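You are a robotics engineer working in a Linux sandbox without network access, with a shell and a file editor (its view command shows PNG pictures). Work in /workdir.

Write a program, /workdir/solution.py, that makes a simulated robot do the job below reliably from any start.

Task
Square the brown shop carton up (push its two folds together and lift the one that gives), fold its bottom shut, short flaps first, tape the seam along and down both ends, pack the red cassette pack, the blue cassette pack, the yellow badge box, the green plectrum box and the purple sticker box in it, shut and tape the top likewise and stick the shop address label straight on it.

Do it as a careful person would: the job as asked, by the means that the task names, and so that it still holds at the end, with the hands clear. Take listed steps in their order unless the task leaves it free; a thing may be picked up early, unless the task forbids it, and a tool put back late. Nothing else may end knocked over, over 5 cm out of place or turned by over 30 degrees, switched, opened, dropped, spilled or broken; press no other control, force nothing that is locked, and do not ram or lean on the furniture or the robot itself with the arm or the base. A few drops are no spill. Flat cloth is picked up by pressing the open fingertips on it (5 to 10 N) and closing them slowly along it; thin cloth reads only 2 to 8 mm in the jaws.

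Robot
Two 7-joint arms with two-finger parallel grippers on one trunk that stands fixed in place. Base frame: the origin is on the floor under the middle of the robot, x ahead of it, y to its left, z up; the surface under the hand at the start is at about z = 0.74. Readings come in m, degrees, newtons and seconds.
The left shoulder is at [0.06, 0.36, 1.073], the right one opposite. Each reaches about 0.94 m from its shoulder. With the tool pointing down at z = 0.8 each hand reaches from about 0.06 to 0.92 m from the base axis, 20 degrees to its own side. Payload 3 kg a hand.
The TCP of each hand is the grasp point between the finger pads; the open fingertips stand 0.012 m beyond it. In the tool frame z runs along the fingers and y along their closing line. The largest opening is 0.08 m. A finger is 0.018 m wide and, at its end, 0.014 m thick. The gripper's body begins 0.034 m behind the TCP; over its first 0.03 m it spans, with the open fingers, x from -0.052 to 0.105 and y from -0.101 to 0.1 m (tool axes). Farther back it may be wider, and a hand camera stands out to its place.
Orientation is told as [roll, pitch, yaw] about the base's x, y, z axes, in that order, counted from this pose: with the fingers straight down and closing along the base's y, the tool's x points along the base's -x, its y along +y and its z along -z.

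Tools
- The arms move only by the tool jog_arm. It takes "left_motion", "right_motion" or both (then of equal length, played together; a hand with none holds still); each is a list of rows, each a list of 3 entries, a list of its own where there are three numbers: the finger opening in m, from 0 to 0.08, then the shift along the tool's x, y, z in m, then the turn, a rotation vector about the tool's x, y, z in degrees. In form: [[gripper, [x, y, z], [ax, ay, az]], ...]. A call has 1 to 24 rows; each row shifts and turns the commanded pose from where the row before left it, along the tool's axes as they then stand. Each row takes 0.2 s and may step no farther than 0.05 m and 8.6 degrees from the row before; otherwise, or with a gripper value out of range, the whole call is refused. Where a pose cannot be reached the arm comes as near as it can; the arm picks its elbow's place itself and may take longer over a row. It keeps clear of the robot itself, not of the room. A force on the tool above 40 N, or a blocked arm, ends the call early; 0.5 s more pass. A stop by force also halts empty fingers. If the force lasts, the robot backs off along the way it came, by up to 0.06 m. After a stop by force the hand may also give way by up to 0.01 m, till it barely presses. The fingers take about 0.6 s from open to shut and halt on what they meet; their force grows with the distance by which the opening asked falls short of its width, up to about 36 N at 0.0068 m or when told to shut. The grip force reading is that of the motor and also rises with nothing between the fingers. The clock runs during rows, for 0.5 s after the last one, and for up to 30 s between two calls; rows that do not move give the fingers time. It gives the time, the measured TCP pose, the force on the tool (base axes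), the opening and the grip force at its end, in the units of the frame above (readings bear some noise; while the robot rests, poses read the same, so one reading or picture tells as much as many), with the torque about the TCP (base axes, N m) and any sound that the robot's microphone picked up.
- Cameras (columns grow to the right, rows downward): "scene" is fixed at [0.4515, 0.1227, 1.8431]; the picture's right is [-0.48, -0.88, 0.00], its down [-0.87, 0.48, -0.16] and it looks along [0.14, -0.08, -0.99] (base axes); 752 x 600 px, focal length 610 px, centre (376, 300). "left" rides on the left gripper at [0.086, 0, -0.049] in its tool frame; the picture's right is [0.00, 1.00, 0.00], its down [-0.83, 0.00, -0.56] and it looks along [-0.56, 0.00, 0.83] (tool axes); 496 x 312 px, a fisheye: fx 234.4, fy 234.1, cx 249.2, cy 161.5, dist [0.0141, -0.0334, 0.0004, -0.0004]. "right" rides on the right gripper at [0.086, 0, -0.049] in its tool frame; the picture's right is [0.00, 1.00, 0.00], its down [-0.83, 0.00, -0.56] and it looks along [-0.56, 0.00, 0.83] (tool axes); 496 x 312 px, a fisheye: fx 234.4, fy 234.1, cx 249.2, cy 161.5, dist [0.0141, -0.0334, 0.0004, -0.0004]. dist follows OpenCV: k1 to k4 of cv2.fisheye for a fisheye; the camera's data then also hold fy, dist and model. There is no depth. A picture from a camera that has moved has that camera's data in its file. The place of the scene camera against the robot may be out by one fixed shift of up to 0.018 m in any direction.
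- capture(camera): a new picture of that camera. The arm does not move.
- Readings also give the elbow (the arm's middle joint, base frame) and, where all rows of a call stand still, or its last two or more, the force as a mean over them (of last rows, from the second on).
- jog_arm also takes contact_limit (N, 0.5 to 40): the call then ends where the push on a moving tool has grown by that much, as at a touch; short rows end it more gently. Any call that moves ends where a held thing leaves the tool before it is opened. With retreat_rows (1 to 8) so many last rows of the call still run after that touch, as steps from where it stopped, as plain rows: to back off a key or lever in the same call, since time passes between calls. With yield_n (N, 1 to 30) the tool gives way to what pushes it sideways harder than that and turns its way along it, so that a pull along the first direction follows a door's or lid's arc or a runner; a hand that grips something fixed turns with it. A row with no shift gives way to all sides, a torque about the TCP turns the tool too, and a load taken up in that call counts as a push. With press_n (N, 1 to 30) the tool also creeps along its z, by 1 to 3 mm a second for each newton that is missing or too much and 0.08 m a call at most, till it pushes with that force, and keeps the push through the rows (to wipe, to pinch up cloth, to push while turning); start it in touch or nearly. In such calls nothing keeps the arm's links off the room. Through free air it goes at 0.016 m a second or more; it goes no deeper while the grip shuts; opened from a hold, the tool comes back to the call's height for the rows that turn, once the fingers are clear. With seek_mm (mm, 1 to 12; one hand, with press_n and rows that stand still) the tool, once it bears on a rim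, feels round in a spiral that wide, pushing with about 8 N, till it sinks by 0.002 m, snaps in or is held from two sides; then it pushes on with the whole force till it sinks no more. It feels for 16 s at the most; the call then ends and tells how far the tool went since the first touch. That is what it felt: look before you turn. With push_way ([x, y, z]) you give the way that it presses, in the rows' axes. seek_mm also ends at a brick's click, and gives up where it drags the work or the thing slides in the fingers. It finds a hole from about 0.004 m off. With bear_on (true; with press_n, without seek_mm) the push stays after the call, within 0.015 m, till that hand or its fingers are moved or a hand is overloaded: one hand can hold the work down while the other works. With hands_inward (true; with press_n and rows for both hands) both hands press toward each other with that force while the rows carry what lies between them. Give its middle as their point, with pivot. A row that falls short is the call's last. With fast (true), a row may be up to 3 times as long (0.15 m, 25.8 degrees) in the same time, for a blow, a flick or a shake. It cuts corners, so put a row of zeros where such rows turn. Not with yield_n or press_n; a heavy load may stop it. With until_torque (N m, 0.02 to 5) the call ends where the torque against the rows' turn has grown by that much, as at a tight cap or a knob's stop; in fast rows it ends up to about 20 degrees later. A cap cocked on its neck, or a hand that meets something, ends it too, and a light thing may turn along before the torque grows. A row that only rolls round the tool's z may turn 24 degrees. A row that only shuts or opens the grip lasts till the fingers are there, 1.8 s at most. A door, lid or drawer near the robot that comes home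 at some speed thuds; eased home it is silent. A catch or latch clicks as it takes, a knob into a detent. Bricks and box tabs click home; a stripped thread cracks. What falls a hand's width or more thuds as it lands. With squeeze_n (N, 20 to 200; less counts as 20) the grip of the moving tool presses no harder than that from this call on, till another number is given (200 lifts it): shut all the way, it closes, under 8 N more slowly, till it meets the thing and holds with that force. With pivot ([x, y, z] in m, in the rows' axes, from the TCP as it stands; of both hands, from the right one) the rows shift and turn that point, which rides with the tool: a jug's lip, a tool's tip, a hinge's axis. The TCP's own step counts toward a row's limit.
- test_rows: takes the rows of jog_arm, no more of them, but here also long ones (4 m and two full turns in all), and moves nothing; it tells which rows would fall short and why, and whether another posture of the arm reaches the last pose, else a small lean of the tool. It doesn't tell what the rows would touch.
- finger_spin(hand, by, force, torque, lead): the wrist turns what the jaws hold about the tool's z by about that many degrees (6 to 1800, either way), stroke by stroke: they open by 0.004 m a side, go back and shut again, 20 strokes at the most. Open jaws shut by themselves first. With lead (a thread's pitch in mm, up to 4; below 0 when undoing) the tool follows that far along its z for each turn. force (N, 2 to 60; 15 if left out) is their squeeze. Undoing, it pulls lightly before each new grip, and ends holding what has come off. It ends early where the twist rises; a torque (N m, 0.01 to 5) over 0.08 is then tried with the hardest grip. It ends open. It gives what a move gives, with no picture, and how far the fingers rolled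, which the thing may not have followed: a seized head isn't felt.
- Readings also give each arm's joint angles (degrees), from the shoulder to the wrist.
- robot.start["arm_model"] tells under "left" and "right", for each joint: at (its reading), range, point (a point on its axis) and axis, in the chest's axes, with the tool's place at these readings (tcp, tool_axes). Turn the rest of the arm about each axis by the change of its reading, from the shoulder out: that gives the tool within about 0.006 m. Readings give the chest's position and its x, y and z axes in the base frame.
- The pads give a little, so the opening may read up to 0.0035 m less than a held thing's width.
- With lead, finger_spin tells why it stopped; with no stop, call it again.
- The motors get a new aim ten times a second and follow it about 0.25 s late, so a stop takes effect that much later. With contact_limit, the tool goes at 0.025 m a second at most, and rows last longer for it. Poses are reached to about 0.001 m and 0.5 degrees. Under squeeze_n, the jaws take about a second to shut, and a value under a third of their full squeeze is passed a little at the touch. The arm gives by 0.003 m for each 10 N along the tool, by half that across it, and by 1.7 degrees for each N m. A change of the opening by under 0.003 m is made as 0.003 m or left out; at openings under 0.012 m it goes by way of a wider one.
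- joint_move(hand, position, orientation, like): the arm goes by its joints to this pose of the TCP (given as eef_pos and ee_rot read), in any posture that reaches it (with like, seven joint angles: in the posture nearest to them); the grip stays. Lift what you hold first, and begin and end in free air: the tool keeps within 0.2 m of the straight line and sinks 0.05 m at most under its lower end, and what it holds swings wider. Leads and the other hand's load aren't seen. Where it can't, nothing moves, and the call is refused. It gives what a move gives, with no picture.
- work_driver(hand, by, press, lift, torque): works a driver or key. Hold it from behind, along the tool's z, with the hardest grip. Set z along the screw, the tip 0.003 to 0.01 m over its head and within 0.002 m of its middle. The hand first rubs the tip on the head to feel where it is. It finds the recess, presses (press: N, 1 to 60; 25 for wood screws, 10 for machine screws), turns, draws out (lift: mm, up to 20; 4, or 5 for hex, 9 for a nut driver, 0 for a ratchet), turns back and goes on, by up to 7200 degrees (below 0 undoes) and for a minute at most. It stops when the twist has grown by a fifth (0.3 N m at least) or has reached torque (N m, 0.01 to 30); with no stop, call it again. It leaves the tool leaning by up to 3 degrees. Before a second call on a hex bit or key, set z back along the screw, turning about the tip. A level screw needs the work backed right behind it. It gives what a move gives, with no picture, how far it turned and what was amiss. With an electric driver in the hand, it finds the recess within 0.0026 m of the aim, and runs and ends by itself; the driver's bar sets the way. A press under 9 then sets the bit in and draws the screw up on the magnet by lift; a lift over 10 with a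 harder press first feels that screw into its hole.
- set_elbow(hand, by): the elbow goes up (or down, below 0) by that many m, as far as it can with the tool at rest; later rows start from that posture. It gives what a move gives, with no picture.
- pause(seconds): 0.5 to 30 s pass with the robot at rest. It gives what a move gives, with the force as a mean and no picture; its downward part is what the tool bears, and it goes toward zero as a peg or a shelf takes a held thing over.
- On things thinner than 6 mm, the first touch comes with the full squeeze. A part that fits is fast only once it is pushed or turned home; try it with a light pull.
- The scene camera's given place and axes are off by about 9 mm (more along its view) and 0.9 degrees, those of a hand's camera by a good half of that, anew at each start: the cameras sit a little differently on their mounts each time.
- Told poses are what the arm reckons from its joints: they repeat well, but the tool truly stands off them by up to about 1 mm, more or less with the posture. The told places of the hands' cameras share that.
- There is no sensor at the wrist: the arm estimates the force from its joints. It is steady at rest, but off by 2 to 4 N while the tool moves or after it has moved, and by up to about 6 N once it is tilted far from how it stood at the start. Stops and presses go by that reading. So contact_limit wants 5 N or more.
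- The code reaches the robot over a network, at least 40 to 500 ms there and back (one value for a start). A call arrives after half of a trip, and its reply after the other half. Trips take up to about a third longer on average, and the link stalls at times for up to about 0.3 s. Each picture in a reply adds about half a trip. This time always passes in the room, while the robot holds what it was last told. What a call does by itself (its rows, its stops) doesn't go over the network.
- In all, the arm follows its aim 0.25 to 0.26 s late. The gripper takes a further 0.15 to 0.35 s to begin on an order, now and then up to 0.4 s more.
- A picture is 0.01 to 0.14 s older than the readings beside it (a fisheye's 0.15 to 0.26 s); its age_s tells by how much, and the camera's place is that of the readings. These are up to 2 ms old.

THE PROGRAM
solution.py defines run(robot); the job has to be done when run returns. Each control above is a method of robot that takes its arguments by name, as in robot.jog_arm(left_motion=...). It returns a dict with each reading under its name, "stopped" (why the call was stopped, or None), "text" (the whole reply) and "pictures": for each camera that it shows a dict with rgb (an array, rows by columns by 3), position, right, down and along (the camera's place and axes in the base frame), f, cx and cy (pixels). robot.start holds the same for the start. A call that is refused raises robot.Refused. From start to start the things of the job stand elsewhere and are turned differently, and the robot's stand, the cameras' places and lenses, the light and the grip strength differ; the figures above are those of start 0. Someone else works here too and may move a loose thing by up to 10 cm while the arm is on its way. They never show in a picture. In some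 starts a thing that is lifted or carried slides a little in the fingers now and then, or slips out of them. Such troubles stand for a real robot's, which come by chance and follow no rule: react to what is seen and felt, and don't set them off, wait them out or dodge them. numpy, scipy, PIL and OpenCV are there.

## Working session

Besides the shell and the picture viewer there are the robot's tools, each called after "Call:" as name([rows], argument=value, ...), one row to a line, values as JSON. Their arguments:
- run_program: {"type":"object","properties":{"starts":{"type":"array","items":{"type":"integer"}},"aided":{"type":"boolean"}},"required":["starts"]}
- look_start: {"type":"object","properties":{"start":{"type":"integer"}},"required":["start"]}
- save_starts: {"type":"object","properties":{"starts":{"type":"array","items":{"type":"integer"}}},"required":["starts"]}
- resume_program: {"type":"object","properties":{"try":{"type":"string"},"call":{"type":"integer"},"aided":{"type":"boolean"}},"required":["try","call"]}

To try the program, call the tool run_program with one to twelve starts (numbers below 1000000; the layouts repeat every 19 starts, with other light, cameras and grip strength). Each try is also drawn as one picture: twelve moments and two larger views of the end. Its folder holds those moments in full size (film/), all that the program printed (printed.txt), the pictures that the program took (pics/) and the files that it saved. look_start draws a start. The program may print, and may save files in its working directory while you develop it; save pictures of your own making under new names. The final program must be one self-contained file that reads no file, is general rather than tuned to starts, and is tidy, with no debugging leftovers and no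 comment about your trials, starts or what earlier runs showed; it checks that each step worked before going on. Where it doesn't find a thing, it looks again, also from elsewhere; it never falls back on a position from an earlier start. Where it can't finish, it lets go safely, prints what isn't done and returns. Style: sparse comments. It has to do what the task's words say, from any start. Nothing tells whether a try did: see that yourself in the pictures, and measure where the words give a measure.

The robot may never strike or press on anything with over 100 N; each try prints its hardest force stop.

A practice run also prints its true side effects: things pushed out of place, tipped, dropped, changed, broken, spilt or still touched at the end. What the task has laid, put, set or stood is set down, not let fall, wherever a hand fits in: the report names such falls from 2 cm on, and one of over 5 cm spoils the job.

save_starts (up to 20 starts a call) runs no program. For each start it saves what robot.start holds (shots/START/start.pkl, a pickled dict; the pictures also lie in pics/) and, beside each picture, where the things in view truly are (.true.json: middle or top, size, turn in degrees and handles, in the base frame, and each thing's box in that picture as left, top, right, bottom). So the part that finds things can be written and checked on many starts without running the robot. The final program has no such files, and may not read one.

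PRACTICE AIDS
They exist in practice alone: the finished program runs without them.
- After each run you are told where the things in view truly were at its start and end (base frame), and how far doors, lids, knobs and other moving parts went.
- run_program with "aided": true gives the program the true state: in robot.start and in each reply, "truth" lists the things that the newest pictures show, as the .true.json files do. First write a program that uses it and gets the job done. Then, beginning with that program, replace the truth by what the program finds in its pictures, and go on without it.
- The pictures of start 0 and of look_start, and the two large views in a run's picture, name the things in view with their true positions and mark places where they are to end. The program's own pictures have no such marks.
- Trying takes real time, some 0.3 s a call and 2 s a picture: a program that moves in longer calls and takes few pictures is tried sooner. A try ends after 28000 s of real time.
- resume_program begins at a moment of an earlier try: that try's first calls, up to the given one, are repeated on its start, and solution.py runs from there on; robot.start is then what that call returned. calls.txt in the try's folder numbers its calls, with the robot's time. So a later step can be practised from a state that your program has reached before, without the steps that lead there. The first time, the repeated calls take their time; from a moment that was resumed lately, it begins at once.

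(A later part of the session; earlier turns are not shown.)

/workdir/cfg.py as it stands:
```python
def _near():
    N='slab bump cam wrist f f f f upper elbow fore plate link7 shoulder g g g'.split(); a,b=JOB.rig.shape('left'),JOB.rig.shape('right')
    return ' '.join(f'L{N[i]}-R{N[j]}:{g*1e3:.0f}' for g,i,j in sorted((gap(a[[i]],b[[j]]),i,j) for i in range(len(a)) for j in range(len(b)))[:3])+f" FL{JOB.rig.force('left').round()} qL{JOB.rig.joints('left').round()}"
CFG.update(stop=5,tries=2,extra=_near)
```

```bash
cd /workdir && cat src/k_tape.py && cat build.py
```

```text
from j_gun import *
# ---------------------------------------------------------------- taping

# The roller's way: along and above the carton's middle, and the gun's lean. It lies a little inside
# the carton, by as much as arm and grip give under the roller's load.
UP_THE_RIGHT_END = ((0.114, 0.005, 8), (0.114, 0.045, 8), (0.1124, 0.0496, 8), (0.1105, 0.0542, 8),
                    (0.1086, 0.0578, 8), (0.107, 0.06, 8), (0.093, 0.059, 8))
ALONG_THE_SEAM = ((0.041, 0.059, 8), (-0.03, 0.0575, 35), (-0.113, 0.057, 40))
OFF_THE_SEAM = ((-0.113, 0.069, 40), (-0.115, 0.069, 60))
ROUND_THE_CORNER = ((-0.129, 0.063, 64), (-0.135, 0.051, 68), (-0.135, 0.041, 70))
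DOWN_THE_LEFT_END = ((-0.1213, 0.041, 70), (-0.1213, 0.031, 70), (-0.1213, 0.018, 70), (-0.1213, 0.004, 70))
CUTTING = tuple((-0.121, 0.0, lean) for lean in (55, 48, 42, 38, 34, 31, 28))
GUN_AWAY = ((-0.145, 0.005, 42), (-0.145, 0.09, 35), (0.14, 0.1, 12))
# Degrees by which the gun has tipped in the jaws for each metre that it pries them apart.
PRYING = 3800


def tape_contrast(view, point, across):
    """How much more orange the carton is at a point than to both sides of it."""
    def orange(offsets):
        pixels = view.project(point + np.outer(offsets, across)[None])
        red, green = (view.sample(cv2.blur(view.rgb[..., i], (3, 3)), pixels).mean() for i in (0, 1))
        return 1 - green / (red + 1e-6)

    return orange((-0.012, 0, 0.012)) - orange((-0.05, -0.04, 0.04, 0.05))


class Taper(GunHandler):
    """Runs the tape gun over the seam while the left hand holds the carton."""

    def __init__(self, robot):
        super().__init__(robot)
        self.way_out = []

    def gun_at(self, point):
        return gun_pose(self.carton, self.gun_grasp, *point)

    def guide(self, points, **options):
        self.rig.move("right", [self.gun_at(point) for point in points], **options)

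    def roller(self):
        (p, R), (at, axes) = self.rig.told["right"], self.gun_grasp
        return p + R @ (at + axes @ GUN_ROLLER)

    def correct_grasp(self, longer=0.0, higher=0.0, tipped=0.0):
        """Notes that the roller stands elsewhere against the hand than it was thought to."""
        (p, R), tip = self.gun_grasp, turn(Z, -tipped)
        self.gun_grasp = p + R @ (vec(longer, higher, 0) + GUN_GRIP - tip @ GUN_GRIP), R @ tip

    def pinch_seam(self):
        """The left hand draws both long flaps together at the left end and bears down on them."""
        rig, carton = self.rig, self.carton
        start = min(*carton.flaps[2:], 60)

        def at(angle):
            return seam_pose(carton, angle, -0.075, 0.62, radius=np.interp(angle, [36, 50], [0.074, 0.066]))

        beside = hand_shape(*self.gun_at(ALONG_THE_SEAM[0]))
        self.travel("left", (*lifted(at(start), 0.08)[:2], 0.08), "down", then=[at(92)], beside=beside)
        rig.move("left", at(start), step=0.012)
        rig.move("left", [*map(at, np.linspace(start + 5, 92, 9)), lifted(at(92), -0.004)], step=0.006, dwell=2)
        carton.flaps[:] = 90

    def bear_on(self, pose, way, rest, least, most):
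        """Shifts the gun until it pushes against `way` with a force in that range; gives the shift."""
        shift = 0.0
        for _ in range(9):
            force = (self.rig.force("right") - rest) @ way
            if least <= force <= most:
                return shift
            shift += np.clip((force - (least + most) / 2) / 2500, -0.002, 0.003)
            self.rig.move("right", (pose[0] + shift * way, *pose[1:]), step=0.003, dwell=1)
        raise Setback("the roller does not find the carton")

    def meet_left_end(self, point, rest):
        """Presses the roller on the left wall, and notes where the wall is and how far the gun tips in the jaws."""
        rig, u = self.rig, self.carton.u
        width = rig.width("right")
        self.guide([point], step=0.004, dwell=1)
        self.bear_on(self.gun_at(point), -u, rest, 4.5, 8.5)
        pried = rig.width("right") - width
        self.correct_grasp(tipped=PRYING * pried if pried > 0.0006 else 0.0)
        self.carton = self.carton.shifted(((self.roller() - self.carton.centre) @ u - point[0]) * u)

    def start_strip(self, rest):
        """Rolls the tape's end up the right wall and onto the seam."""
        self.rig.sounds.clear()
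        self.guide(UP_THE_RIGHT_END[:1], step=0.006, dwell=2)
        self.guide(UP_THE_RIGHT_END[1:], step=0.003, dwell=1)
        self.correct_grasp(longer=self.bear_on(self.gun_at(UP_THE_RIGHT_END[-1]), Z, rest, 5.5, 10))
        self.guide(ALONG_THE_SEAM[:1], step=0.006, dwell=2)
        if not self.rig.heard("rip"):
            raise Setback("no tape comes off the roll")

    def finish_strip(self, rest):
        """Rolls the tape down the left wall and swings the blade into it."""
        rig = self.rig
        self.guide(ROUND_THE_CORNER, step=0.005)
        for _ in range(3):
            self.meet_left_end(DOWN_THE_LEFT_END[0], rest)
            if (rig.force("right") - rest)[2] < 3.5:
                break
            rig.shift("right", -0.02 * self.carton.u, step=0.005)
            self.correct_grasp(higher=0.008)
            self.guide(ROUND_THE_CORNER[-1:], step=0.004, dwell=1)
        else:
            raise Setback("the roller does not get past the carton's edge")
        height = (self.roller() - self.carton.centre)[2]
        self.guide([point for point in DOWN_THE_LEFT_END if point[1] < height - 0.003], step=0.004, dwell=1)
        rig.sounds.clear()
        for _ in range(2):
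            for point in CUTTING:
                self.guide([point], step=0.005, deg=3, dwell=2)
                if rig.heard("snap"):
                    return
                if norm(rig.force("right") - rest) > 25:
                    break
            self.meet_left_end(CUTTING[0], rest)
        print("The blade was not heard cutting the tape.")

    def run_tape(self):
        """Lays one strip over the seam and both ends; the left hand makes way and then holds the carton down."""
        rig, centre, u, v = self.rig, self.carton.centre, self.carton.u, self.carton.v
        self.guide([(0.14, 0.007, 8)], step=0.012, dwell=2)
        self.check_gun()
        rest = rig.force("right")
        self.start_strip(rest)
        p, R = rig.told["left"]
        upright = aim(-Z, -u)
        aside = centre - 0.36 * u + 0.36 * Z + 0.1 * v, upright, 0.07
        hold = centre + 0.06 * u + 0.055 * Z, upright
        above = hold[0] + 0.29 * Z + 0.07 * v, aim(0.2 * u - Z, -u)
        rig.move("left", [(p + 0.03 * Z, R), (p + 0.08 * Z - 0.08 * u, R)], step=0.02)
        ends = OFF_THE_SEAM[-1], ROUND_THE_CORNER[-1], DOWN_THE_LEFT_END[-1], CUTTING[3]
        beside = rig.sweep("right", list(map(self.gun_at, ends)))
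        self.travel("left", aside, "down", then=[above, hold], beside=beside)
        self.guide(ALONG_THE_SEAM[1:], step=0.007, dwell=2)
        self.guide(OFF_THE_SEAM, step=0.006, deg=4)
        self.way_out = [("left", [above, aside]), ("right", [self.gun_at(point) for point in GUN_AWAY[1:]])]
        rig.move("left", [above, lifted(hold, 0.016)])
        rig.move("left", hold, step=0.004, dwell=2)
        self.finish_strip(rest)
        self.guide(GUN_AWAY[:1], step=0.01)
        rig.move("left", lifted(hold, 0.03))
        self.disentangle()

    def disentangle(self):
        """Parts the arms, which reach across each other at the end of a strip."""
        while self.way_out:
            self.rig.move(*self.way_out.pop(0))

    def gun_way(self, carton):
        """How well the right arm guides the gun over a carton, and the poses from the best start on."""
        grasp = -GUN_HOLD.T @ GUN_GRIP, GUN_HOLD.T
        points = [*UP_THE_RIGHT_END[::5], *ALONG_THE_SEAM, ROUND_THE_CORNER[-1], DOWN_THE_LEFT_END[-1], CUTTING[3], *GUN_AWAY]
        poses = [gun_pose(carton, grasp, *point) for point in points]
        ways = [[gun_pose(carton.shifted(0.07 * carton.v), grasp, along, 0.02, 8), *poses] for along in (0.19, 0.15)]
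        eases = [min(0.5, self.rig.arms["right"].posture(way, "gun", self.fixtures())[1]) for way in ways]
        return max(eases), ways[np.argmax(eases)]

    def bring_within_reach(self):
        """Slides the carton to the left or away if the right arm is too cramped for the gun where it stands."""
        if self.gun_way(self.carton)[0] > 0.1:
            return
        others = self.obstacles("carton")[2:]

        def worth(place):
            hands = [hand_shape(*flip_pose(self.carton, h, place, 0, 1, 0.035)) for h in HANDS]
            moved = self.carton.moved(*place)
            return min(self.gun_way(moved)[0], 50 * gap(np.concatenate([*hands, moved.boxes()]), others))

        goal = max((np.r_[self.place[:2] + by, -90] for by in ((0, 0), (0, 0.03), (0.02, 0.02), (0, 0.06))), key=worth)
        self.see_carton(posture="inward")
        self.flip(0, goal)

    def tape(self):
        self.bring_within_reach()
        self.take_gun()
        ready, *then = self.gun_way(self.carton)[1]
        self.travel("right", ready, "gun", then=then, enough=0.3)
        self.check_gun()
        self.see_carton(["left"])
        self.pinch_seam()
        self.run_tape()
        self.home("left")
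        self.rig.move("right", [lifted(ready, 0.08), ready], step=0.025)
        self.return_gun()

    def taped(self, views):
        """Whether the views from both ends show tape along the seam and down the end walls."""
        carton = self.carton
        spots = [(WALL, LID - 0.01), (WALL, LID - 0.03), *((along, LID) for along in np.arange(0, 0.11, 0.02))]
        return all(tape_contrast(view, carton.centre + SIDE[hand] * along * carton.u + height * Z, carton.v) > 0.07
                   for hand, view in zip(HANDS, views) for along, height in spots)

    def seal(self):
        if min(self.carton.flaps[2:]) < 75 or not self.taped(self.see_flaps(90)):
            self.shut()
            if self.carton.roll == UPRIGHT:
                self.gun_rest = self.gun_home
            self.tape()
            if not self.taped(self.see_flaps(90)):
                raise Setback("the strip of tape is not whole")
        self.carton.flaps[:] = 90
        self.carton.sealed = True
        self.stow_gun()
"""python3 build.py            -> final solution.py
   python3 build.py dev FILE   -> solution.py = all sources + dev.py + FILE"""
import sys,glob,re
src=''
for f in sorted(glob.glob('/workdir/src/[a-z]_*.py')):
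    src+=re.sub(r'^from [a-z]_\w+ import \*\n','\n\n',open(f).read())
if len(sys.argv)>1:
    src+='\n'+open('/workdir/dev.py').read()+'\n'+(open(sys.argv[2]).read() if len(sys.argv)>2 else '')
compile(src,'solution.py','exec'); open('/workdir/solution.py','w').write(src); print(src.count('\n'),'lines')
```

```bash
cd /workdir && ls runs/123_start59 && cat runs/123_start59/printed.txt | head -20; grep -n -i 'force\|stop' runs/123_start59/calls.txt | head -10; sed -n 1,5p runs/123_start59/calls.txt | cut -c1-250; ls runs | grep start43
```

```text
calls.txt
film
film.png
pics
printed.txt
solution.py
tape its bottom: stopped in row 12 (left hand): the force on the tool passed its limit at 40 N (the readings are from after the stop); the commanded pose is now the measured one
tape its top: stopped (right hand): the held thing left the tool; the commanded pose is now the measured one
tape its top: stopped (right hand): the held thing left the tool; the commanded pose is now the measured one
The carton is packed, taped and labelled.
1 2.3 s jog_arm
2 2.6 s capture
3 3.1 s capture
4 5.2 s jog_arm
5 5.6 s capture
116_start43
117_start43
124_start43
```

```bash
cd /workdir && sed -n 200,250p runs/123_start59/calls.txt | tr '\n' ';'; echo; sed -n 205,232p runs/124_start59/calls.txt | tr '\n' ';'; echo; ls runs/123_start59/pics | tr '\n' ' ' | cut -c1-2500; echo; cat runs/116_start43/printed.txt; grep -v '^   \.' runs/124_start59/log.txt | tail -40; cat dev.py | head -80
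```

```text
200 401.9 s jog_arm;201 405.6 s jog_arm;202 408.5 s jog_arm;203 410.7 s jog_arm;204 414.4 s jog_arm;205 417.8 s jog_arm;206 420.8 s jog_arm;207 423.1 s jog_arm;208 426.5 s jog_arm;209 428.8 s joint_move;210 433.5 s jog_arm;211 438.1 s jog_arm;212 441.6 s jog_arm;213 446.2 s jog_arm;214 448.2 s jog_arm;215 452.4 s jog_arm;216 454.3 s jog_arm;217 455.5 s jog_arm;218 458.6 s jog_arm;219 463.3 s jog_arm;220 467.7 s jog_arm;221 471.7 s jog_arm;222 473.8 s joint_move;223 475.8 s joint_move;224 478.0 s joint_move;225 479.8 s joint_move;226 481.6 s joint_move;227 483.5 s joint_move;228 484.9 s jog_arm;229 486.8 s jog_arm;230 490.3 s jog_arm;231 491.7 s jog_arm;232 493.5 s jog_arm;233 496.0 s jog_arm;234 498.1 s joint_move;235 500.3 s jog_arm;236 502.4 s joint_move;237 504.4 s joint_move;238 505.8 s pause;239 506.1 s capture;240 506.7 s capture;241 508.4 s jog_arm;242 509.4 s jog_arm;243 510.7 s pause;244 511.0 s capture;245 511.5 s capture;246 514.9 s jog_arm;247 517.0 s joint_move;248 519.0 s joint_move;249 521.0 s joint_move;250 523.0 s joint_move;
205 411.5 s jog_arm;206 414.7 s jog_arm;207 417.6 s jog_arm;208 419.8 s jog_arm;209 423.4 s jog_arm;210 426.9 s jog_arm;211 429.9 s jog_arm;212 432.2 s jog_arm;213 435.1 s jog_arm;214 438.0 s joint_move;215 443.0 s jog_arm;216 447.6 s jog_arm;217 451.0 s jog_arm;218 455.7 s jog_arm;219 457.7 s jog_arm;220 461.7 s jog_arm;221 463.6 s jog_arm;222 464.9 s jog_arm;223 468.2 s jog_arm;224 471.2 s jog_arm;225 473.5 s jog_arm;226 475.6 s jog_arm;227 477.0 s jog_arm;228 478.8 s jog_arm;229 483.4 s jog_arm;230 486.7 s jog_arm;231 488.8 s joint_move;232 490.9 s joint_move;
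000_left.json 000_left.png 000_right.json 000_right.png 000_scene.json 000_scene.png 002_left.json 002_left.png 003_right.json 003_right.png 006_left.json 006_left.png 007_right.json 007_right.png 009_left.json 009_left.png 011_right.json 011_right.png 022_left.json 022_left.png 026_left.json 026_left.png 043_left.json 043_left.png 052_left.json 052_left.png 053_right.json 053_right.png 068_left.json 068_left.png 069_right.json 069_right.png 074_left.json 074_left.png 075_right.json 075_right.png 109_left.json 109_left.png 110_right.json 110_right.png 131_left.json 131_left.png 132_right.json 132_right.png 145_left.json 145_left.png 146_right.json 146_right.png 156_left.json 156_left.png 157_right.json 157_right.png 171_left.json 171_left.png 172_right.json 172_right.png 219_left.json 219_left.png 220_right.json 220_right.png 224_right.json 224_right.png 239_left.json 239_left.png 284_left.json 284_left.png 285_right.json 285_right.png 289_left.json 289_left.png 290_right.json 290_right.png 302_left.json 302_left.png 303_right.json 303_right.png 313_left.json 313_left.png 314_right.json 314_right.png 324_left.json 324_left.png 325_right.json 325_right.png 349_left.json 349_left.png 350_right.json 350_right.png 356_left.json 356_left.png 359_left.json 359_left.png 366_left.json 366_left.png 374_left.json 374_left.png 378_left.json 378_left.png 381_left.json 381_left.png 389_left.json 389_left.png 397_left.json 397_left.png 407_left.json 407_left.png 410_left.json 410_left.png 416_left.json 416_left.png 423_left.json 423_left.png 425_left.json 425_left.png 429_left.json 429_left.png 435_left.json 435_left.png 442_left.json 442_left.png 448_right.json 448_right.png 452_right.json 452_right.png 462_right.json 462_right.png 469_right.json 469_right.png 474_left.json 474_left.png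 475_right.json 475_right.png 499_left.json 499_left.png 500_right.json 500_right.png 543_left.json 543_left.png 544_right.json 544_right.png 548_right.json 548_right.png 562_right.json 562_right.png 569_left.json 569_left.png 570_right.json 570_right.png 574_right.json 574_right.png 589_right.json 589_right.png 596_left.json 596_left.png 597_right.json 597_right.png 600_right.json 600_right.png 615_left.json 615_left.png 665_left.json 665_left.png 666_right.json 666_right.png 674_left.json 674_left.png 680_left.json 680_left.png 688_right.json 688_right.png 715_left.json 715_left.png 716_right.json 716_right.png 

tape its bottom: stopped in row 8 (left hand): the force on the tool passed its limit at 40 N (the readings are from after the stop); the commanded pose is now the measured one
The carton is packed, taped and labelled.
  find_gun n9 red:1,-1,1?
  find_label n9 shop:1,-1,-0
[1] make room for the carton n10 t15 cpu4
  plan n10 [  0.53  -0.06 -90.  ] slide 0.143 edge 0.424 wall 0.73
  refind['red'] n18 red:1,3,-1 [ 0.572  0.25  89.983]
  pick['red'] n24 left 180 0 0 0.29 w0.0512
   STOP 30 stopped in row 5 (left hand): the force on the tool changed by as much as was asked; the commanded pose now lies on the 
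  refind['red'] n34 red:3,1,-1 [0.63  0.511 0.455]
  fit n42 m1.00 r1 0.586 -0.054 -114.7 w2 0 0 0 0 0 0 0 0 | err -0,-0,1,0.2 2 b 0 -0 0? 0? t 0 -0 0 0?
  fit n54 m1.00 r1 0.503 0.002 -90.0 w2 0 0 0 0 0 0 0 0 | err -1,-1,1,0.0 2 b 0 -0 0 0? t 0 -0 0? 0?
[2] square the carton up n55 t97 cpu6
  fit n60 m1.00 r1 0.503 0.002 -90.0 w2 0 0 0 0 0 0 0 0 | err -1,-1,1,0.0 2 b 0 -0 0 0? t 0 -0 0 0?
  feel_table n67 {'left': 0.0002, 'right': -0.0002}
  bend_corners[87] n78 
  open_up n78 
  fit n87 m0.99 r1 0.503 -0.066 -90.2 w86 1 0 -1 0 1 0 -1 0 | err -0,-0,1,0.2 86 b 0 -0 0 0? t 0 -0 0 0?
  bend_corners[np.float64(85.97740019069936)] n98 
  fit n105 m0.98 r1 0.503 -0.063 -90.2 w88 2 0 -1 0 1 0 -2 1 | err -0,-0,1,0.2 88 b 0 -0 0 0? t 0 -0 0 0?
[3] turn it bottom up n106 t209 cpu7
  fit n118 m0.99 r1 0.504 -0.062 -89.8 w88 0 -1 -1 0 0 -1 -1 1 | err 1,-1,1,-0.2 88 b 0 -0 0 0? t 0 -0 0 0?
  fit n128 m0.97 r2 0.531 -0.060 -89.7 w87 -2 0 -1 -1 -1 0 1 0 | err 0,-0,1,-0.0 87 b 0 -0 0 0 t 0 -0 0? 0?
  flip[1] n128 
[4] fold its bottom shut n129 t257 cpu8
  fit n142 m0.98 r2 0.530 -0.061 -89.8 w87 -4 -3 -2 0 1 1 2 3 | err -1,1,1,0.1 87 b 0 -0 0 0 t 0 -0 0? 0?
   STOP 154 stopped in row 4 (left hand): the held thing left the tool; the commanded pose is now the measured one
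  fit n185 m0.99 r2 0.526 -0.059 -88.0 w88 89 89 49 48 1 1 3 3 | err -1,-1,1,0.3 88 b 89 89 50 50 t 0 -0 1? -2?
  fold_flaps n185 
[5] tape its bottom n186 t377 cpu9
  find_gun n190 red:1,1,-0
  take_gun n195 {'centre': [0.741, -0.406, 0.819], 'yaw': 28.0, 'tilt': 0}
  fit n203 m1.00 r2 0.526 -0.061 -88.0 w88 89 89 48 48 -1 1 3 3 | err -3,-1,1,0.3 88 b 89 89 50 50 t 0? -0? 1? -2?
  pinch_seam n206 
  bear_on[5.5, 10] n210 0.0000 F[-0.9 -0.9  9.4] ['heard: rip', 'heard: rip, rip', 'heard: rip']
  bear_on[4.5, 8.5] n222 0.0012 F[ 0.2  7.1 -0.9] ['heard: rip, rip, rip', 'heard: rip, rip, rip', 'heard: rip']
  meet_left_end n222 w21.9 h41
  run_tape n230 ['heard: snap']
  lay_gun n243 {'centre': [0.742, -0.406, 0.769], 'yaw': 28.0, 'tilt': 0}
  fit n251 m0.99 r2 0.525 -0.059 -87.2 w88 83 90 89 90 0 1 3 4 | err -1,-0,1,0.3 88 b 90 90 90 90 t 0 -0 1? -2?
  taped n251 True
end n251 t526
import pickle, traceback, time as _time, os, sys
np.set_printoptions(linewidth=220,suppress=True,precision=3)
def say(*a):
    with open('log.txt','a') as f: print(*a,file=f)
class Spy:
    """counts calls, keeps truth and pictures"""
    def __init__(s,robot):
        s._r=robot; s.start=robot.start; s.Refused=robot.Refused; s.n=0; s.T={}; s.seen=set(); s.t=0; s.note(robot.start); s.last=robot.start; s.pics=[]
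    def note(s,r):
        s.seen=set(); s.t=r.get('time',s.t)
        for t in r.get('truth',[]):
            n=t['name'].replace('brown shop carton ','').replace('brown shop ',''); s.T[n]=t; s.seen.add(n)
    def __getattr__(s,name):
        if name.startswith('_'): raise AttributeError(name)
        def f(**k):
            try: r=getattr(s._r,name)(**k)
            except s.Refused as e: say('   REFUSED',name,str(e)[:200]); raise
            s.n+=1; s.note(r); s.last=r
            if 'left_eef_pos' in r:
                f1=lambda v,m=1:','.join('%.0f'%(x*m) for x in v); g=s.T.get('red tape gun',{}) if 'red tape gun' in s.seen else {}
                who='>'.join(f'{t.name}:{t.lineno}' for t in traceback.extract_stack() if t.name not in('f','g','call','_call2','play','go','move','both','shift','<lambda>','run','travel','swing') and t.filename==traceback.extract_stack()[-1].filename)[-40:]
                with open('all.txt','a') as o: print(s.n,'t%.0f'%s.t,name[:5],*[f"{h[0].upper()} {f1(r[h+'_eef_pos'],1e3)} r{f1(r[h+'_ee_rot'])} F{f1(r[h+'_force'])} w{r[h+'_width']*1e3:.1f} g{r[h+'_grip_force']:.0f} q{f1(r[h+'_joint angles'])}" for h in HANDS if h+'_motion' in k or k.get('hand')==h or name=='pause'],g and f"gun {f1(g['centre'],1e3)} {f1(g['handles'][0],1e3)}" or '',*[l[7:] for l in r['text'].splitlines() if 'heard' in l],who,file=o)
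            if r.get('stopped'): say('   STOP',s.n,r['stopped'][:120])
            return r
        return f
SPY=None
def tv(n,k='centre'): return np.array(SPY.T[n][k],float)
def err(th,n,per=180,off=vec(0,0,0),dy=0):
    if not th or n not in SPY.T: return f'{n}:-'
    t=SPY.T[n]; d=(th.foot+turn(Z,th.pose[2])@off-tv(n))*1000
    return f"{n.split()[0]}:{d[0]:.0f},{d[1]:.0f},{wrap(th.pose[2]-t.get('yaw',0)-dy,per):.0f}"+('' if n in SPY.seen else '?')
def dumpjob(job,name):
    r=job.rig.robot; job.rig.robot=None
    try: pickle.dump(dict(job=job.__dict__,n=SPY.n+getattr(SPY,'n0',0),T=SPY.T),open(f'{name}.pkl','wb'))
    finally: job.rig.robot=r
_pic=Rig.picture
def _picture(self,hand,*a):
    p=_pic(self,hand,*a); k={a:(np.array(b) if a=='rgb' else b) for a,b in p[0].items()}
    pickle.dump(dict(pic=k,hand=hand,body=p[2],mount=p[1].mount,grey=p[1].grey,T={n:SPY.T[n] for n in SPY.seen}),open(f'p{SPY.n:04d}.pkl','wb')); return p
Rig.picture=_picture
```

```bash
cd /workdir && cat src/d_arm.py src/m_job.py
```

```text
from c_see import *
# ---------------------------------------------------------------- moving

# Joint angles that pick a posture: fingers down, fingers inward from the side, and holding the gun up.
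POSTURES = {
    "down": {"left": (0, -5, 10, 130, 0, 50, 42), "right": (10, -5, 0, 130, 0, 50, 24)},
    "inward": {"left": (-10, -12, 22, 152, 95, 60, 46), "right": (10, -12, -22, 152, 70, 60, 46)},
    "gun": {"right": (45, -42, -22, 164, -146, 37, -34)},
}
LEAST_ELBOW_BEND = 41
SWIVELS = sorted(itertools.product((0, 25, -25, 50, -50), (0, 60, -60)), key=norm)
HOME = {"left": (vec(0.38, 0.32, 1.12), DOWN), "right": (vec(0.38, -0.42, 1.12), DOWN)}


class Arm:
    """Kinematics of one arm; angles in degrees."""

    def __init__(self, start, hand):
        self.hand, model = hand, start["arm_model"][hand]
        chest, origin = np.array(start["chest axes"]).T, np.array(start["chest position"])
        self.zero = np.array(model["at"])
        self.low, self.high = np.array(model["range"], float).T
        self.low[3] = LEAST_ELBOW_BEND
        self.points = np.array(model["point"]) @ chest.T + origin
        self.axes = np.array([unit(a) for a in model["axis"]]) @ chest.T
        self.tcp, self.tool = chest @ model["tcp"] + origin, chest @ np.array(model["tool_axes"]).T

    def forward(self, q):
        """TCP, tool axes, joint places and joint axes."""
        M, shift, points, axes = np.eye(3), np.zeros(3), np.zeros((7, 3)), np.zeros((7, 3))
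        for i, step in enumerate(spun(self.axes * (q - self.zero)[:, None])):
            points[i], axes[i] = M @ self.points[i] + shift, M @ self.axes[i]
            M = M @ step
            shift = points[i] - M @ self.points[i]
        return M @ self.tcp + shift, M @ self.tool, points, axes

    def toward(self, q, p, R):
        """The shortest joint step toward a pose, how far off it is, and the steps that leave the tool still."""
        tcp, axes, points, joints = self.forward(q)
        error = np.r_[p - tcp, 0.3 * np.radians(rotvec(R @ axes.T))]
        J = np.vstack([np.cross(joints, tcp - points).T, 0.3 * joints.T])
        inverse = J.T @ np.linalg.inv(J @ J.T + 1e-4 * np.eye(6))
        return np.degrees(inverse @ error), norm(error), np.eye(7) - inverse @ J

    def solve(self, p, R, like, change=0):
        """Joint angles for a pose, near `like` and off the limits; None if it is out of reach."""
        q = np.array(POSTURES[like][self.hand] if isinstance(like, str) else like, float) + change
        if isinstance(like, str) and like == "down":
            q[6] = wrap(q[6] - SIDE[self.hand] * bearing(-R[:, 0]) + 45) - 45
        middle, half = (self.high + self.low) / 2, (self.high - self.low) / 2
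        for i in range(36):
            step, error, idle = self.toward(q, p, R)
            if error < 5e-4 and i > 16:
                return q
            if i < 16:
                step -= idle @ (1000 * ((q - middle) / half) ** 7 / half)
            q = np.clip(q + step * min(1, 23 / (np.abs(step).max() + 1e-9)), self.low, self.high)
        return None

    def follow(self, poses, q, swing=np.inf):
        """The joint angles that straight moves through the poses lead to, as far as they are in reach
        and no joint has to swing by more than that in one small step."""
        path = [q]
        for p, R, *_ in poses:
            p0, R0 = self.forward(q)[:2]
            twist = rotvec(R0.T @ R)
            count = int(max(norm(p - p0) / 0.015, norm(twist) / 5)) + 1
            for t in np.r_[np.arange(1, count + 1) / count, 1]:
                step, error, _ = self.toward(q, p0 + (p - p0) * t, R0 @ spun(twist * t))
                if np.abs(step).max() > swing:
                    return path
                q = q + step * min(1, 23 / (np.abs(step).max() + 1e-9))
            if error > 0.01:
                break
            path.append(q)
        return path

    def posture(self, poses, like, obstacles, beside=NOTHING, enough=0.95):
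        """The posture for the first pose from which the others are reached best, and how well, up to 1."""
        def ease(q):
            links = self.links(q)
            return min(1, self.slack(q) / 12, gap(links, obstacles) / 0.04, 2 ** (gap(links, beside) / 0.06 - 1.2))

        best = None, -np.inf
        for elbow, wrist in SWIVELS:
            q = self.solve(*poses[0][:2], like, vec(elbow, 0, -elbow, 0, wrist, 0, -wrist))
            if q is None and not elbow and not wrist:
                break
            path = self.follow(poses[1:], q, 13) if q is not None else []
            worst = min(map(ease, path)) if len(path) == len(poses) else -np.inf
            if worst > best[1] + 0.03:
                best = q, worst
            if best[1] > enough:
                break
        return best

    def slack(self, q):
        return min(np.min(q - self.low), np.min(self.high - q))

    def links(self, q):
        p, R, points, axes = self.forward(q)
        elbow, wrist, plate = points[3], points[5], points[5] + 0.088 * axes[5]
        back = axes[4] * np.sign(axes[4] @ (elbow - wrist))
        return np.concatenate([
            limb(points[1], points[2], 0.055, axes[3]),
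            limb(elbow - 0.11 * axes[3], elbow + 0.11 * axes[3], 0.055, back),
            limb(wrist + 0.38 * back, wrist - 0.045 * back, 0.048, axes[5]),
            limb(plate + 0.2 * back, plate - 0.04 * back, 0.04, axes[5]),
            limb(p - 0.2 * R[:, 2], p - 0.3 * R[:, 2], 0.045, axes[5]),
            limb(points[1] - 0.125 * axes[1], points[1] + 0.125 * axes[1], 0.055, axes[0]),
        ])

    def elbow_room(self, q):
        """How far the forearm is from folding onto its own shoulder."""
        links = self.links(q)
        return gap(links[2:4], links[5:]) + 0.035

    def shape(self, q, opening, load=NOTHING):
        pose = self.forward(q)[:2]
        return np.concatenate([hand_shape(*pose, opening), self.links(q), placed(load, *pose)])


class Rig:
    """The robot, with what it was last told and what it last read."""

    def __init__(self, robot):
        self.robot = robot
        self.reading = robot.start
        self.arms = {h: Arm(robot.start, h) for h in HANDS}
        self.lenses = {h: Lens(robot.start["pictures"][h]) for h in HANDS}
        self.told = {h: self.pose(h) for h in HANDS}
        self.opening = {h: 0.08 for h in HANDS}
        self.load = {h: NOTHING for h in HANDS}
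        self.sounds = []
        self.wall = 0.55

    def pose(self, hand):
        return np.array(self.reading[hand + "_eef_pos"]), tool(*self.reading[hand + "_ee_rot"])

    def force(self, hand):
        return np.array(self.reading[hand + "_force"])

    def width(self, hand):
        return self.reading[hand + "_width"]

    def joints(self, hand):
        return np.array(self.reading[hand + "_joint angles"], float)

    def shape(self, hand):
        pose, links = self.pose(hand), self.arms[hand].links(self.joints(hand))
        return np.concatenate([hand_shape(*pose, self.width(hand)), links, placed(self.load[hand], *pose)])

    def sweep(self, hand, poses):
        """The room that an arm will take at these poses."""
        arm = self.arms[hand]
        path = arm.follow(poses, self.joints(hand))
        return np.concatenate([NOTHING, *(arm.shape(q, self.width(hand), self.load[hand]) for q in path[1:])])

    def call(self, control, **arguments):
        try:
            reply = getattr(self.robot, control)(**arguments)
        except self.robot.Refused as refusal:
            raise Refusal(f"{control} was refused: {refusal}") from refusal
        if "left_eef_pos" in reply:
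            self.reading = {k: reply[k] for k in reply if k.startswith(HANDS)}
        self.sounds += [line for line in reply["text"].splitlines() if "heard" in line]
        return reply

    def heard(self, sound):
        return any(sound in line for line in self.sounds)

    def pause(self, seconds):
        self.call("pause", seconds=seconds)

    def picture(self, hand):
        """A picture and the shape of what of the robot may stand in it."""
        picture = self.call("capture", camera=hand)["pictures"][hand]
        own = hand_shape(*self.pose(hand), self.width(hand))[[0, 4, 5, 6, 7]]
        own = np.concatenate([own, placed(grown(self.load[hand], 0.004), *self.pose(hand))])
        return dict(picture), self.lenses[hand], grown(np.concatenate([own, self.shape(OTHER[hand])]), 0.003)

    def go(self, step=0.04, deg=8, dwell=0, left=None, right=None, swivel=False, **options):
        """Straight moves through waypoints (position, axes[, opening]), in rows of the given size.

        With a contact_limit it tells whether the tool touched something; any other stop is a setback,
        but for a flap that slides between open jaws, or a thing that is meant to swivel in them.
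        """
        ways = {h: [w] if isinstance(w, tuple) else w for h, w in zip(HANDS, (left, right)) if w is not None}
        paths = {h: [(*self.told[h], self.opening[h])] for h in ways}
        for waypoints in zip(*ways.values()):
            legs = [(path, *path[-1], w) for path, w in zip(paths.values(), waypoints)]
            count = max(max(norm(w[0] - p) / step, norm(rotvec(R.T @ w[1])) / deg) for _, p, R, _, w in legs)
            count = max(1, int(np.ceil(count - 0.02)))
            for path, p, R, opening, w in legs:
                twist, opening = rotvec(R.T @ w[1]), w[2] if len(w) > 2 else opening
                path += [(p + (w[0] - p) * t, R @ spun(twist * t), opening) for t in np.arange(1, count + 1) / count]
        paths = {h: path + path[-1:] * dwell for h, path in paths.items()}
        if "left" in paths:
            self.mind_wall(paths["left"])
        self.mind_hands(paths)
        done, total = 0, len(next(iter(paths.values()))) - 1
        while done < total:
            count = int(np.ceil((total - done) / np.ceil((total - done) / 24)))
            stopped = self.play({h: path[done + 1:done + 1 + count] for h, path in paths.items()}, options)
            short = [h for h in paths if self.astray(h)]
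            for h in paths if stopped else short:
                self.told[h] = self.pose(h)
            if stopped and "left the" in stopped and all(self.opening[h] or swivel and self.width(h) > 0.01 for h in paths):
                count = int((re.findall(r"row (\d+)", stopped) or [count])[0])
            elif stopped and "contact_limit" in options and "left the" not in stopped:
                return True
            elif stopped or short:
                raise Setback(stopped or f"the {short[0]} hand fell short")
            done += count
        return False

    def play(self, rows, options):
        motions = {}
        for h, poses in rows.items():
            motions[h + "_motion"] = [[float(opening), (R0.T @ (p - p0)).tolist(), rotvec(R0.T @ R).tolist()]
                                      for (p0, R0, *_), (p, R, opening) in zip([self.told[h], *poses], poses)]
            self.told[h], self.opening[h] = poses[-1][:2], poses[-1][2]
        return self.call("jog_arm", **motions, **options)["stopped"]

    def mind_wall(self, poses):
        arm = self.arms["left"]
        reaches = [corners(arm.links(q))[:, 1].max() for q in arm.follow(poses[::2], self.joints("left"))]
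        if max(reaches) > max(self.wall - 0.005, reaches[0] + 0.005):
            raise Setback("the left arm would touch the wall")

    def mind_hands(self, paths):
        ways = [paths.get(h) or itertools.repeat((*self.told[h], self.opening[h])) for h in HANDS]
        rooms = [gap(hand_shape(*a), hand_shape(*b)) if norm(a[0] - b[0]) < 0.3 else 1 for a, b in zip(*ways)]
        if min(rooms) < min(0.002, rooms[0] - 0.002):
            raise Setback("the hands would touch each other")

    def astray(self, hand):
        (p, R), (aim_p, aim_R) = self.pose(hand), self.told[hand]
        return norm(p - aim_p) > 0.006 + 0.0007 * norm(self.force(hand)) or norm(rotvec(R.T @ aim_R)) > 8

    def move(self, hand, waypoints, **options):
        return self.go(**{hand: waypoints}, **options)

    def both(self, poses, **options):
        """Moves both hands through a list of {hand: waypoint}."""
        return self.go(**{h: [pose[h] for pose in poses] for h in HANDS}, **options)

    def shift(self, hand, by, **options):
        p, R = self.told[hand]
        return self.move(hand, (p + by, R), **options)

    def fingers(self, hand, opening, **options):
        self.move(hand, (*self.told[hand], opening), dwell=5, **options)

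    def route(self, hand, goal, obstacles):
        """A way in joint space that keeps off the obstacles, as short legs."""
        arm, start = self.arms[hand], self.joints(hand)
        obstacles = np.concatenate([obstacles, self.shape(OTHER[hand])])

        def raised(q, by):
            p, R = arm.forward(q)[:2]
            return arm.solve(p + by * Z, R, q)

        def room(q):
            return min(gap(arm.shape(q, self.opening[hand], self.load[hand]), obstacles), arm.elbow_room(q))

        def lowest(q):
            pose = arm.forward(q)[:2]
            return corners(np.concatenate([hand_shape(*pose, 0), placed(self.load[hand], *pose)]))[:, 2].min()

        def level(by):
            """Stops near the straight line at which the load hangs no higher than it does at the ends."""
            ends = np.array([at_height(arm.forward(q)[0], lowest(q) + by) for q in (start, goal)])
            for t in np.linspace(0, 1, int(np.abs(goal - start).max() / 35) + 2)[1:-1]:
                q = start + (goal - start) * t
                p, R = arm.forward(q)[:2]
                yield arm.solve((1 - t, t) @ ends + (p[2] - lowest(q)) * Z - 4 * t * (1 - t) * by * SIDE[hand] * Y, R, q)

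        def detours():
            yield from (list(level(by)) if len(self.load[hand]) else [] for by in (0, 0.04, 0.08))
            home = arm.solve(*HOME[hand], "down")
            for by, via in itertools.product((0, 0.08, 0.16), ([], [home])):
                yield [raised(start, by), *via, raised(goal, by)] if by else via
            ends = raised(start, 0.08), raised(goal, 0.08)
            for change in np.random.default_rng(0).normal(0, 30, (60, 7)):
                yield [ends[0], np.clip((start + goal) / 2 + change, arm.low + 10, arm.high - 10), ends[1]]

        wanted = min(0.04, room(start) - 0.005, room(goal) - 0.005)
        best, best_room = None, -np.inf
        for index, via in enumerate(detours()):
            stops = [q for q in (start, *via, goal) if q is not None]
            way = [a + (b - a) * t for a, b in zip(stops, stops[1:])
                   for t in np.linspace(0, 1, 4 * int(np.abs(b - a).max() / 50 + 1) + 1)[1:]]
            rooms = list(itertools.takewhile(lambda least: least > best_room, map(room, way)))
            if len(rooms) == len(way):
                best, best_room = way[3::4], min(rooms)
            if best_room > min(wanted, 0.04 if 2 < index < 8 else 0.018):
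                break
        if best_room < min(0, wanted):
            raise Setback(f"no free way for the {hand} arm")
        return best

    def travel(self, hand, pose, like, obstacles, then=(), beside=NOTHING, enough=0.95):
        """Goes by the joints to a pose in free air, in a posture near `like` that suits the poses to follow."""
        arm = self.arms[hand]
        opening = pose[2] if len(pose) > 2 else self.opening[hand]
        if opening and len(self.load[hand]):
            raise Setback(f"the {hand} hand is not empty")
        for margin in (0, 0.03, 0.06):
            other = grown(self.shape(OTHER[hand]), margin) if margin else NOTHING
            goal, ease = arm.posture([pose, *then], like, obstacles, np.concatenate([beside, other]), enough)
            if ease < 0:
                raise Setback(f"out of the {hand} arm's reach")
            if opening != self.opening[hand]:
                self.fingers(hand, opening)
            if np.abs(goal - self.joints(hand)).max() < 2:
                return self.move(hand, pose[:2])
            way = self.route(hand, goal, np.concatenate([obstacles, other]))
            try:
                return self.swing(hand, way, pose)
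            except Refusal as refusal:
                print(refusal)
        way = self.route(hand, goal, obstacles)
        self.move(hand, [arm.forward(q)[:2] for q in way[:-1]] + [pose[:2]], step=0.025, deg=6)

    def swing(self, hand, way, pose):
        arm = self.arms[hand]
        for q in way:
            p, R = pose[:2] if q is way[-1] else arm.forward(q)[:2]
            angles = Rotation.from_matrix(R @ DOWN).as_euler("xyz", degrees=True)
            reply = self.call("joint_move", hand=hand, position=p.tolist(), orientation=angles.tolist(), like=q.tolist())
            self.told[hand] = self.pose(hand) if reply["stopped"] else (p, R)
            if reply["stopped"]:
                raise Setback(reply["stopped"])
from l_label import *
# ---------------------------------------------------------------- the job


class Job(Labeller):
    def steps(self):
        return [
            ("find the things", self.survey),
            ("make room for the carton", lambda: (self.plan(), self.move_gun_aside(), self.drag())),
            ("square the carton up", self.square),
            ("turn it bottom up", lambda: self.turn_to(UPTURNED)),
            ("fold its bottom shut", self.fold_end),
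            ("tape its bottom", self.seal),
            ("turn it upright", lambda: self.turn_to(UPRIGHT)),
            ("spread its top flaps", self.spread_flaps),
            *((f"pack the {name}", lambda colour=colour: self.pack(colour)) for colour, (name, _) in ITEMS.items()),
            ("fold its top shut", self.fold_end),
            ("tape its top", self.seal),
            ("stick the label on", self.stick_label),
            ("clear the hands", lambda: self.home(*HANDS)),
        ]

    def recover(self):
        """Puts down what the hands hold, takes them into free air and looks at the carton anew."""
        if self.label_grasp:
            return self.withdraw(OTHER[self.label_grasp.hand])
        self.drop_task()
        self.disentangle()
        for hand in HANDS:
            self.withdraw(hand)
        if self.gun_grasp:
            self.put_gun_away()
        if self.carton and self.carton.roll % 2 == 0:
            self.see_flaps(self.carton.flaps)

    def attempt(self, name, step):
        for _ in range(5):
            try:
                if not self.held and not self.gun_grasp:
                    step()
                    return True
            except Setback as setback:
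                print(f"{name}: {setback}")
            try:
                self.recover()
            except Setback as setback:
                print(f"{name}, while recovering: {setback}")
        return False


def run(robot):
    job = Job(robot)
    steps = job.steps()
    while steps and job.attempt(*steps[0]):
        steps.pop(0)
    if steps:
        print("Not done: " + "; ".join(name for name, _ in steps) + ".")
    else:
        print("The carton is packed, taped and labelled.")
```

```bash
cd /workdir && echo 'CFG.update(stop=99,tries=3)' > cfg.py && python3 build.py && diff /tmp/solution_122.py solution.py; python3 -m pyflakes solution.py 2>&1 | head
```

```text
2800 lines
194a195,197
> FEEDER_RIM = [(x, y, 0.075) for x in np.linspace(-0.02, 0.075, 8) for y in (-0.05, 0.05)]
> FEEDER_RIM += [(0.072, y, 0.075) for y in np.linspace(-0.05, 0.05, 16)]
> FEEDER_BED = [(x, y, 0.075) for x in np.linspace(-0.01, 0.05, 7) for y in np.linspace(-0.03, 0.03, 7)]
214a218,221
>     def spots(self, points):
>         """Points given in the thing's own axes, as one row to sample a picture at."""
>         return (self.foot + np.array(points) @ turn(Z, self.pose[2]).T)[None]
> 
1145c1152,1153
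<     def find_label(self, views):
---
>     def find_label(self, views, near=None):
>         """The label on its dark feeder, anywhere or only close to a known place."""
1147,1149c1155
<             rim = [(x, y, 0.075) for x in np.linspace(-0.02, 0.075, 8) for y in (-0.05, 0.05)]
<             rim += [(0.072, y, 0.075) for y in np.linspace(-0.05, 0.05, 16)]
<             points = (label.foot + np.array(rim) @ turn(Z, label.pose[2]).T)[None]
---
>             points = label.spots(FEEDER_RIM)
1158c1164,1170
<         label, match = find([LABEL], "white", views, range(-90, 90, 22), lambda t: dark_share(fed(t)) > 0.35)
---
>         def plausible(label):
>             if near and norm(wrap(label.pose - near.pose, 180) / (0.025, 0.025, 15)) > 1:
>                 return False
>             middle = label.spots([(0, 0, 0.075)])
>             return any(v.sample(v.clear, v.project(middle)).all() for v in views) and dark_share(fed(label)) > 0.35
> 
>         label, match = find([LABEL], "white", views, range(-90, 90, 22), plausible)
2585a2598,2603
> def on_feeder(view, label):
>     """Whether the label's place is much lighter than the feeder around it, which also tells in a shadow."""
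>     bed, rim = (view.sample(view.value, view.project(label.spots(spots))) for spots in (FEEDER_BED, FEEDER_RIM))
>     return np.median(bed) > 1.8 * np.quantile(rim, 0.3)
> 
> 
2642c2660,2661
<         for sure in (False, True, True, True, True):
---
>         searched = False
>         for _ in range(7):
2651,2652c2670,2675
<             seen = self.find_label([self.view(grasp.hand)])
<             self.label = seen or (label if sure else self.search(self.find_label))
---
>             view = self.view(grasp.hand)
>             seen = self.find_label([view], label)
>             if not (seen or searched or on_feeder(view, label)):
>                 self.label, searched = self.search(self.find_label), True
>                 continue
>             self.label = seen or label
2654c2677
<             if (seen or sure) and norm(wrap(self.label.pose - label.pose) / (0.01, 0.01, 8)) < 1:
---
>             if norm(wrap(self.label.pose - label.pose) / (0.01, 0.01, 8)) < 1:
2667,2669c2690
<         view, shape = self.view(hand), self.label.boxes()
<         good, _, seen = Cover([view], shape, "white", 0.02).counts(shape)
<         if good > 0.5 * seen:
---
>         if on_feeder(self.view(hand), self.label):
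2709c2730,2731
<             raise Setback("the label is not seen on the carton")
---
>             self.label, self.label_laid = self.search(self.find_label), False
>             raise Setback("the label is still on its feeder")
python3.13: No module named pyflakes
```

```bash
cd /workdir && cat src/l_label.py
```

```text
from k_tape import *
# ---------------------------------------------------------------- labelling

# The TCP's way back from and above the place of the label's free end, as the hanging label is laid down.
LAYING = ((0.061, 0.095), (0.061, 0.086), (0.07, 0.072), (0.082, 0.055), (0.092, 0.04), (0.098, 0.027))


@dataclass
class LabelGrasp:
    """Which hand takes the label, on which side its camera is, and the arm's posture."""
    hand: str
    side: int
    joints: np.ndarray = None

    def axes(self, ahead, dip):
        return aim(cos(dip) * ahead - sin(dip) * Z, self.side * cross(Z, ahead))

    def taking(self, label):
        """Poses before the label, around its edge, and with it lifted off the feeder."""
        ahead = heading(label.pose[2])
        R = self.axes(ahead, 38)
        at = backed((label.foot + 0.075 * Z - 0.041 * ahead, R), 0.012)
        return [backed(at, 0.09), at, (at[0] + 0.18 * Z - 0.05 * ahead, R)]

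    def laying(self, carton, back, up):
        ahead = -SIDE[self.hand] * carton.u
        return label_place(carton) + (0.057 - back) * ahead + up * Z, self.axes(ahead, 45)

    def pressing(self, carton, along, up):
        """The other hand's shut fingers over the label."""
        ahead = -SIDE[self.hand] * carton.u
        return tip_at(label_place(carton) + along * ahead + up * Z, aim(-Z - 0.7 * ahead, ahead), -Z)


def label_place(carton):
    return carton.centre + LID * Z + 0.038 * carton.v


def on_feeder(view, label):
    """Whether the label's place is much lighter than the feeder around it, which also tells in a shadow."""
    bed, rim = (view.sample(view.value, view.project(label.spots(spots))) for spots in (FEEDER_BED, FEEDER_RIM))
    return np.median(bed) > 1.8 * np.quantile(rim, 0.3)


def push_pose(carton, off, up=0.0):
    """The left hand's open fingers against the left wall of the shut carton."""
    return carton.centre - (WALL + 0.009 + off) * carton.u + (0.03 + up) * Z, aim(-Z, -carton.u), 0.07


class Labeller(Taper):
    """Takes the label from its feeder and sticks it on the far top flap."""

    def __init__(self, robot):
        super().__init__(robot)
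        self.label_grasp = None
        self.label_laid = False

    def label_grasps(self, carton):
        """Grasps with which one arm gets from the feeder to the carton in a straight move, and their ease."""
        obstacles = np.concatenate([self.obstacles("carton"), carton.boxes()])
        for hand, side in itertools.product(HANDS, (-1, 1)):
            arm, grasp = self.rig.arms[hand], LabelGrasp(hand, side)
            taking = grasp.taking(self.label)
            if min(gap(hand_shape(*pose, 0.03)[:4], obstacles[2:]) for pose in taking) < 0.008:
                continue
            way = taking + [grasp.laying(carton, *at) for at in ((0.061, 0.19), LAYING[0], LAYING[-1], (0.2, 0.15))]
            for like in np.random.default_rng(0).uniform(0.6 * arm.low, 0.6 * arm.high, (30, 7)) * (0.7, 1, 0.7, 1.3, 1.2, 1, 1.5):
                q = arm.solve(*way[0], like)
                path = arm.follow(way[1:], q, 13) if q is not None else []
                if len(path) == len(way):
                    ease = min(min(1, arm.slack(q) / 12, gap(arm.links(q), obstacles) / 0.05) for q in path)
                    yield ease, replace(grasp, joints=path[0])

    def plan_label(self):
        """How far the carton has to be pushed out of the hand's way, and the grasp."""
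        options = []
        for by in (0.0, 0.04, 0.08, 0.12, 0.16, 0.2):
            carton = self.carton.shifted(by * self.carton.u)
            if by and gap(carton.boxes(), self.obstacles("carton")[2:]) < 0.015:
                break
            options += [(ease - by, by, grasp) for ease, grasp in self.label_grasps(carton) if ease > 0.2]
            if any(worth > 0.9 - by for worth, _, _ in options):
                break
        if not options:
            raise Setback("no hand gets at the label")
        return max(options, key=lambda option: option[0])[1:]

    def push_carton(self, by):
        rig, carton = self.rig, self.carton
        after = carton.shifted(by * carton.u)
        self.home("right")
        self.travel("left", push_pose(carton, 0.015, 0.12), "down", then=[push_pose(carton, 0.015), push_pose(after, 0)])
        rig.move("left", push_pose(carton, 0.015), step=0.015)
        rig.move("left", push_pose(after, 0), step=0.006, dwell=1)
        self.carton = after
        rig.move("left", [push_pose(after, 0.015), push_pose(after, 0.03, 0.12)], step=0.015)
        self.see_carton()

    def face_label(self):
        """Brings a hand before the label and makes sure of where that is."""
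        searched = False
        for _ in range(7):
            by, grasp = self.plan_label()
            if by:
                self.push_carton(by + 0.005)
                continue
            way, label = grasp.taking(self.label), self.label
            self.home(OTHER[grasp.hand])
            self.travel(grasp.hand, (*way[0], 0.04), grasp.joints, then=way[1:])
            self.rig.pause(0.5)
            view = self.view(grasp.hand)
            seen = self.find_label([view], label)
            if not (seen or searched or on_feeder(view, label)):
                self.label, searched = self.search(self.find_label), True
                continue
            self.label = seen or label
            self.label.pose[2] = label.pose[2] + wrap(self.label.pose[2] - label.pose[2], 180)
            if norm(wrap(self.label.pose - label.pose) / (0.01, 0.01, 8)) < 1:
                return grasp
        raise Setback("the label is not where it was seen")

    def take_label(self):
        rig, grasp = self.rig, self.face_label()
        hand, (_, at, lift) = grasp.hand, grasp.taking(self.label)
        rig.move(hand, (*backed(at, 0.04), 0.03), step=0.015, dwell=2)
        rig.move(hand, at, step=0.008, dwell=2)
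        self.label_grasp = grasp
        rig.move(hand, (*lifted(at, 0.011), 0.0), step=0.002, dwell=4, squeeze_n=SOFT_GRIP)
        rig.move(hand, lifted(at, 0.06), step=0.004)
        rig.move(hand, [lifted(at, 0.1), lift], step=0.008, dwell=3)
        if on_feeder(self.view(hand), self.label):
            self.label_grasp = None
            raise Setback("the label has stayed on its feeder")

    def lay_label(self):
        """Lets the free end touch down, lays the label back from it and presses it on with the other hand."""
        rig, grasp = self.rig, self.label_grasp
        hand, helper = grasp.hand, OTHER[grasp.hand]
        over = grasp.laying(self.carton, 0.061, 0.19)
        rig.move(hand, over, step=0.015, deg=4)
        self.travel(helper, grasp.pressing(self.carton, 0.14, 0.12), "down",
                    then=[grasp.pressing(self.carton, along, 0) for along in (0.035, -0.045)],
                    beside=rig.sweep(hand, [over, grasp.laying(self.carton, *LAYING[-1])]))
        rig.pause(0.5)
        self.fit_carton([self.view(helper)], [self.carton], np.zeros(9))
        carton = self.carton
        ahead = -SIDE[hand] * carton.u
        way = [grasp.laying(carton, *at) for at in LAYING]
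        rig.move(hand, way[0], step=0.012, dwell=3)
        rig.move(hand, way[1], step=0.004, dwell=2)
        rig.move(hand, way[2:], step=0.004, dwell=1)
        rig.move(helper, [grasp.pressing(carton, 0.06, 0.05), grasp.pressing(carton, 0.035, 0.008)], step=0.015)
        rig.move(helper, grasp.pressing(carton, 0.035, -0.002), step=0.003, dwell=2)
        p, R = way[-1]
        rig.fingers(hand, 0.008)
        self.label_grasp, self.label_laid = None, True
        rig.move(hand, [(p - 0.015 * ahead + 0.006 * Z, R), (p - 0.05 * ahead + 0.03 * Z, R)], step=0.004)
        rig.move(hand, (p - 0.12 * ahead + 0.13 * Z, R), step=0.02)
        for along in (0.01, -0.02, -0.045):
            rig.move(helper, [grasp.pressing(carton, at, 0.012) for at in (along + 0.025, along)], step=0.006)
            rig.move(helper, grasp.pressing(carton, along, -0.002), step=0.003, dwell=2)
        rig.move(helper, [grasp.pressing(carton, -0.045, 0.02), grasp.pressing(carton, 0.1, 0.12)], step=0.015)
        self.home(hand)

    def check_label(self):
        views, carton = self.see_carton(), self.carton
        shape = placed(LABEL, (LID + 0.05 - 0.075) * Z, np.eye(3))
        label, match = find([shape], "white", views, [carton.pose[2] + turned for turned in (0, 30, 60, 90, 120, 150)],
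                            lambda thing: norm((thing.foot - carton.centre)[:2]) < 0.1)
        if match < 0.4:
            self.label, self.label_laid = self.search(self.find_label), False
            raise Setback("the label is still on its feeder")
        if abs(wrap(label.pose[2] - carton.pose[2], 180)) > 8:
            raise Setback("the label is askew")

    def stick_label(self):
        if not self.label_laid:
            if not self.label_grasp:
                self.take_label()
            self.lay_label()
        self.check_label()
```

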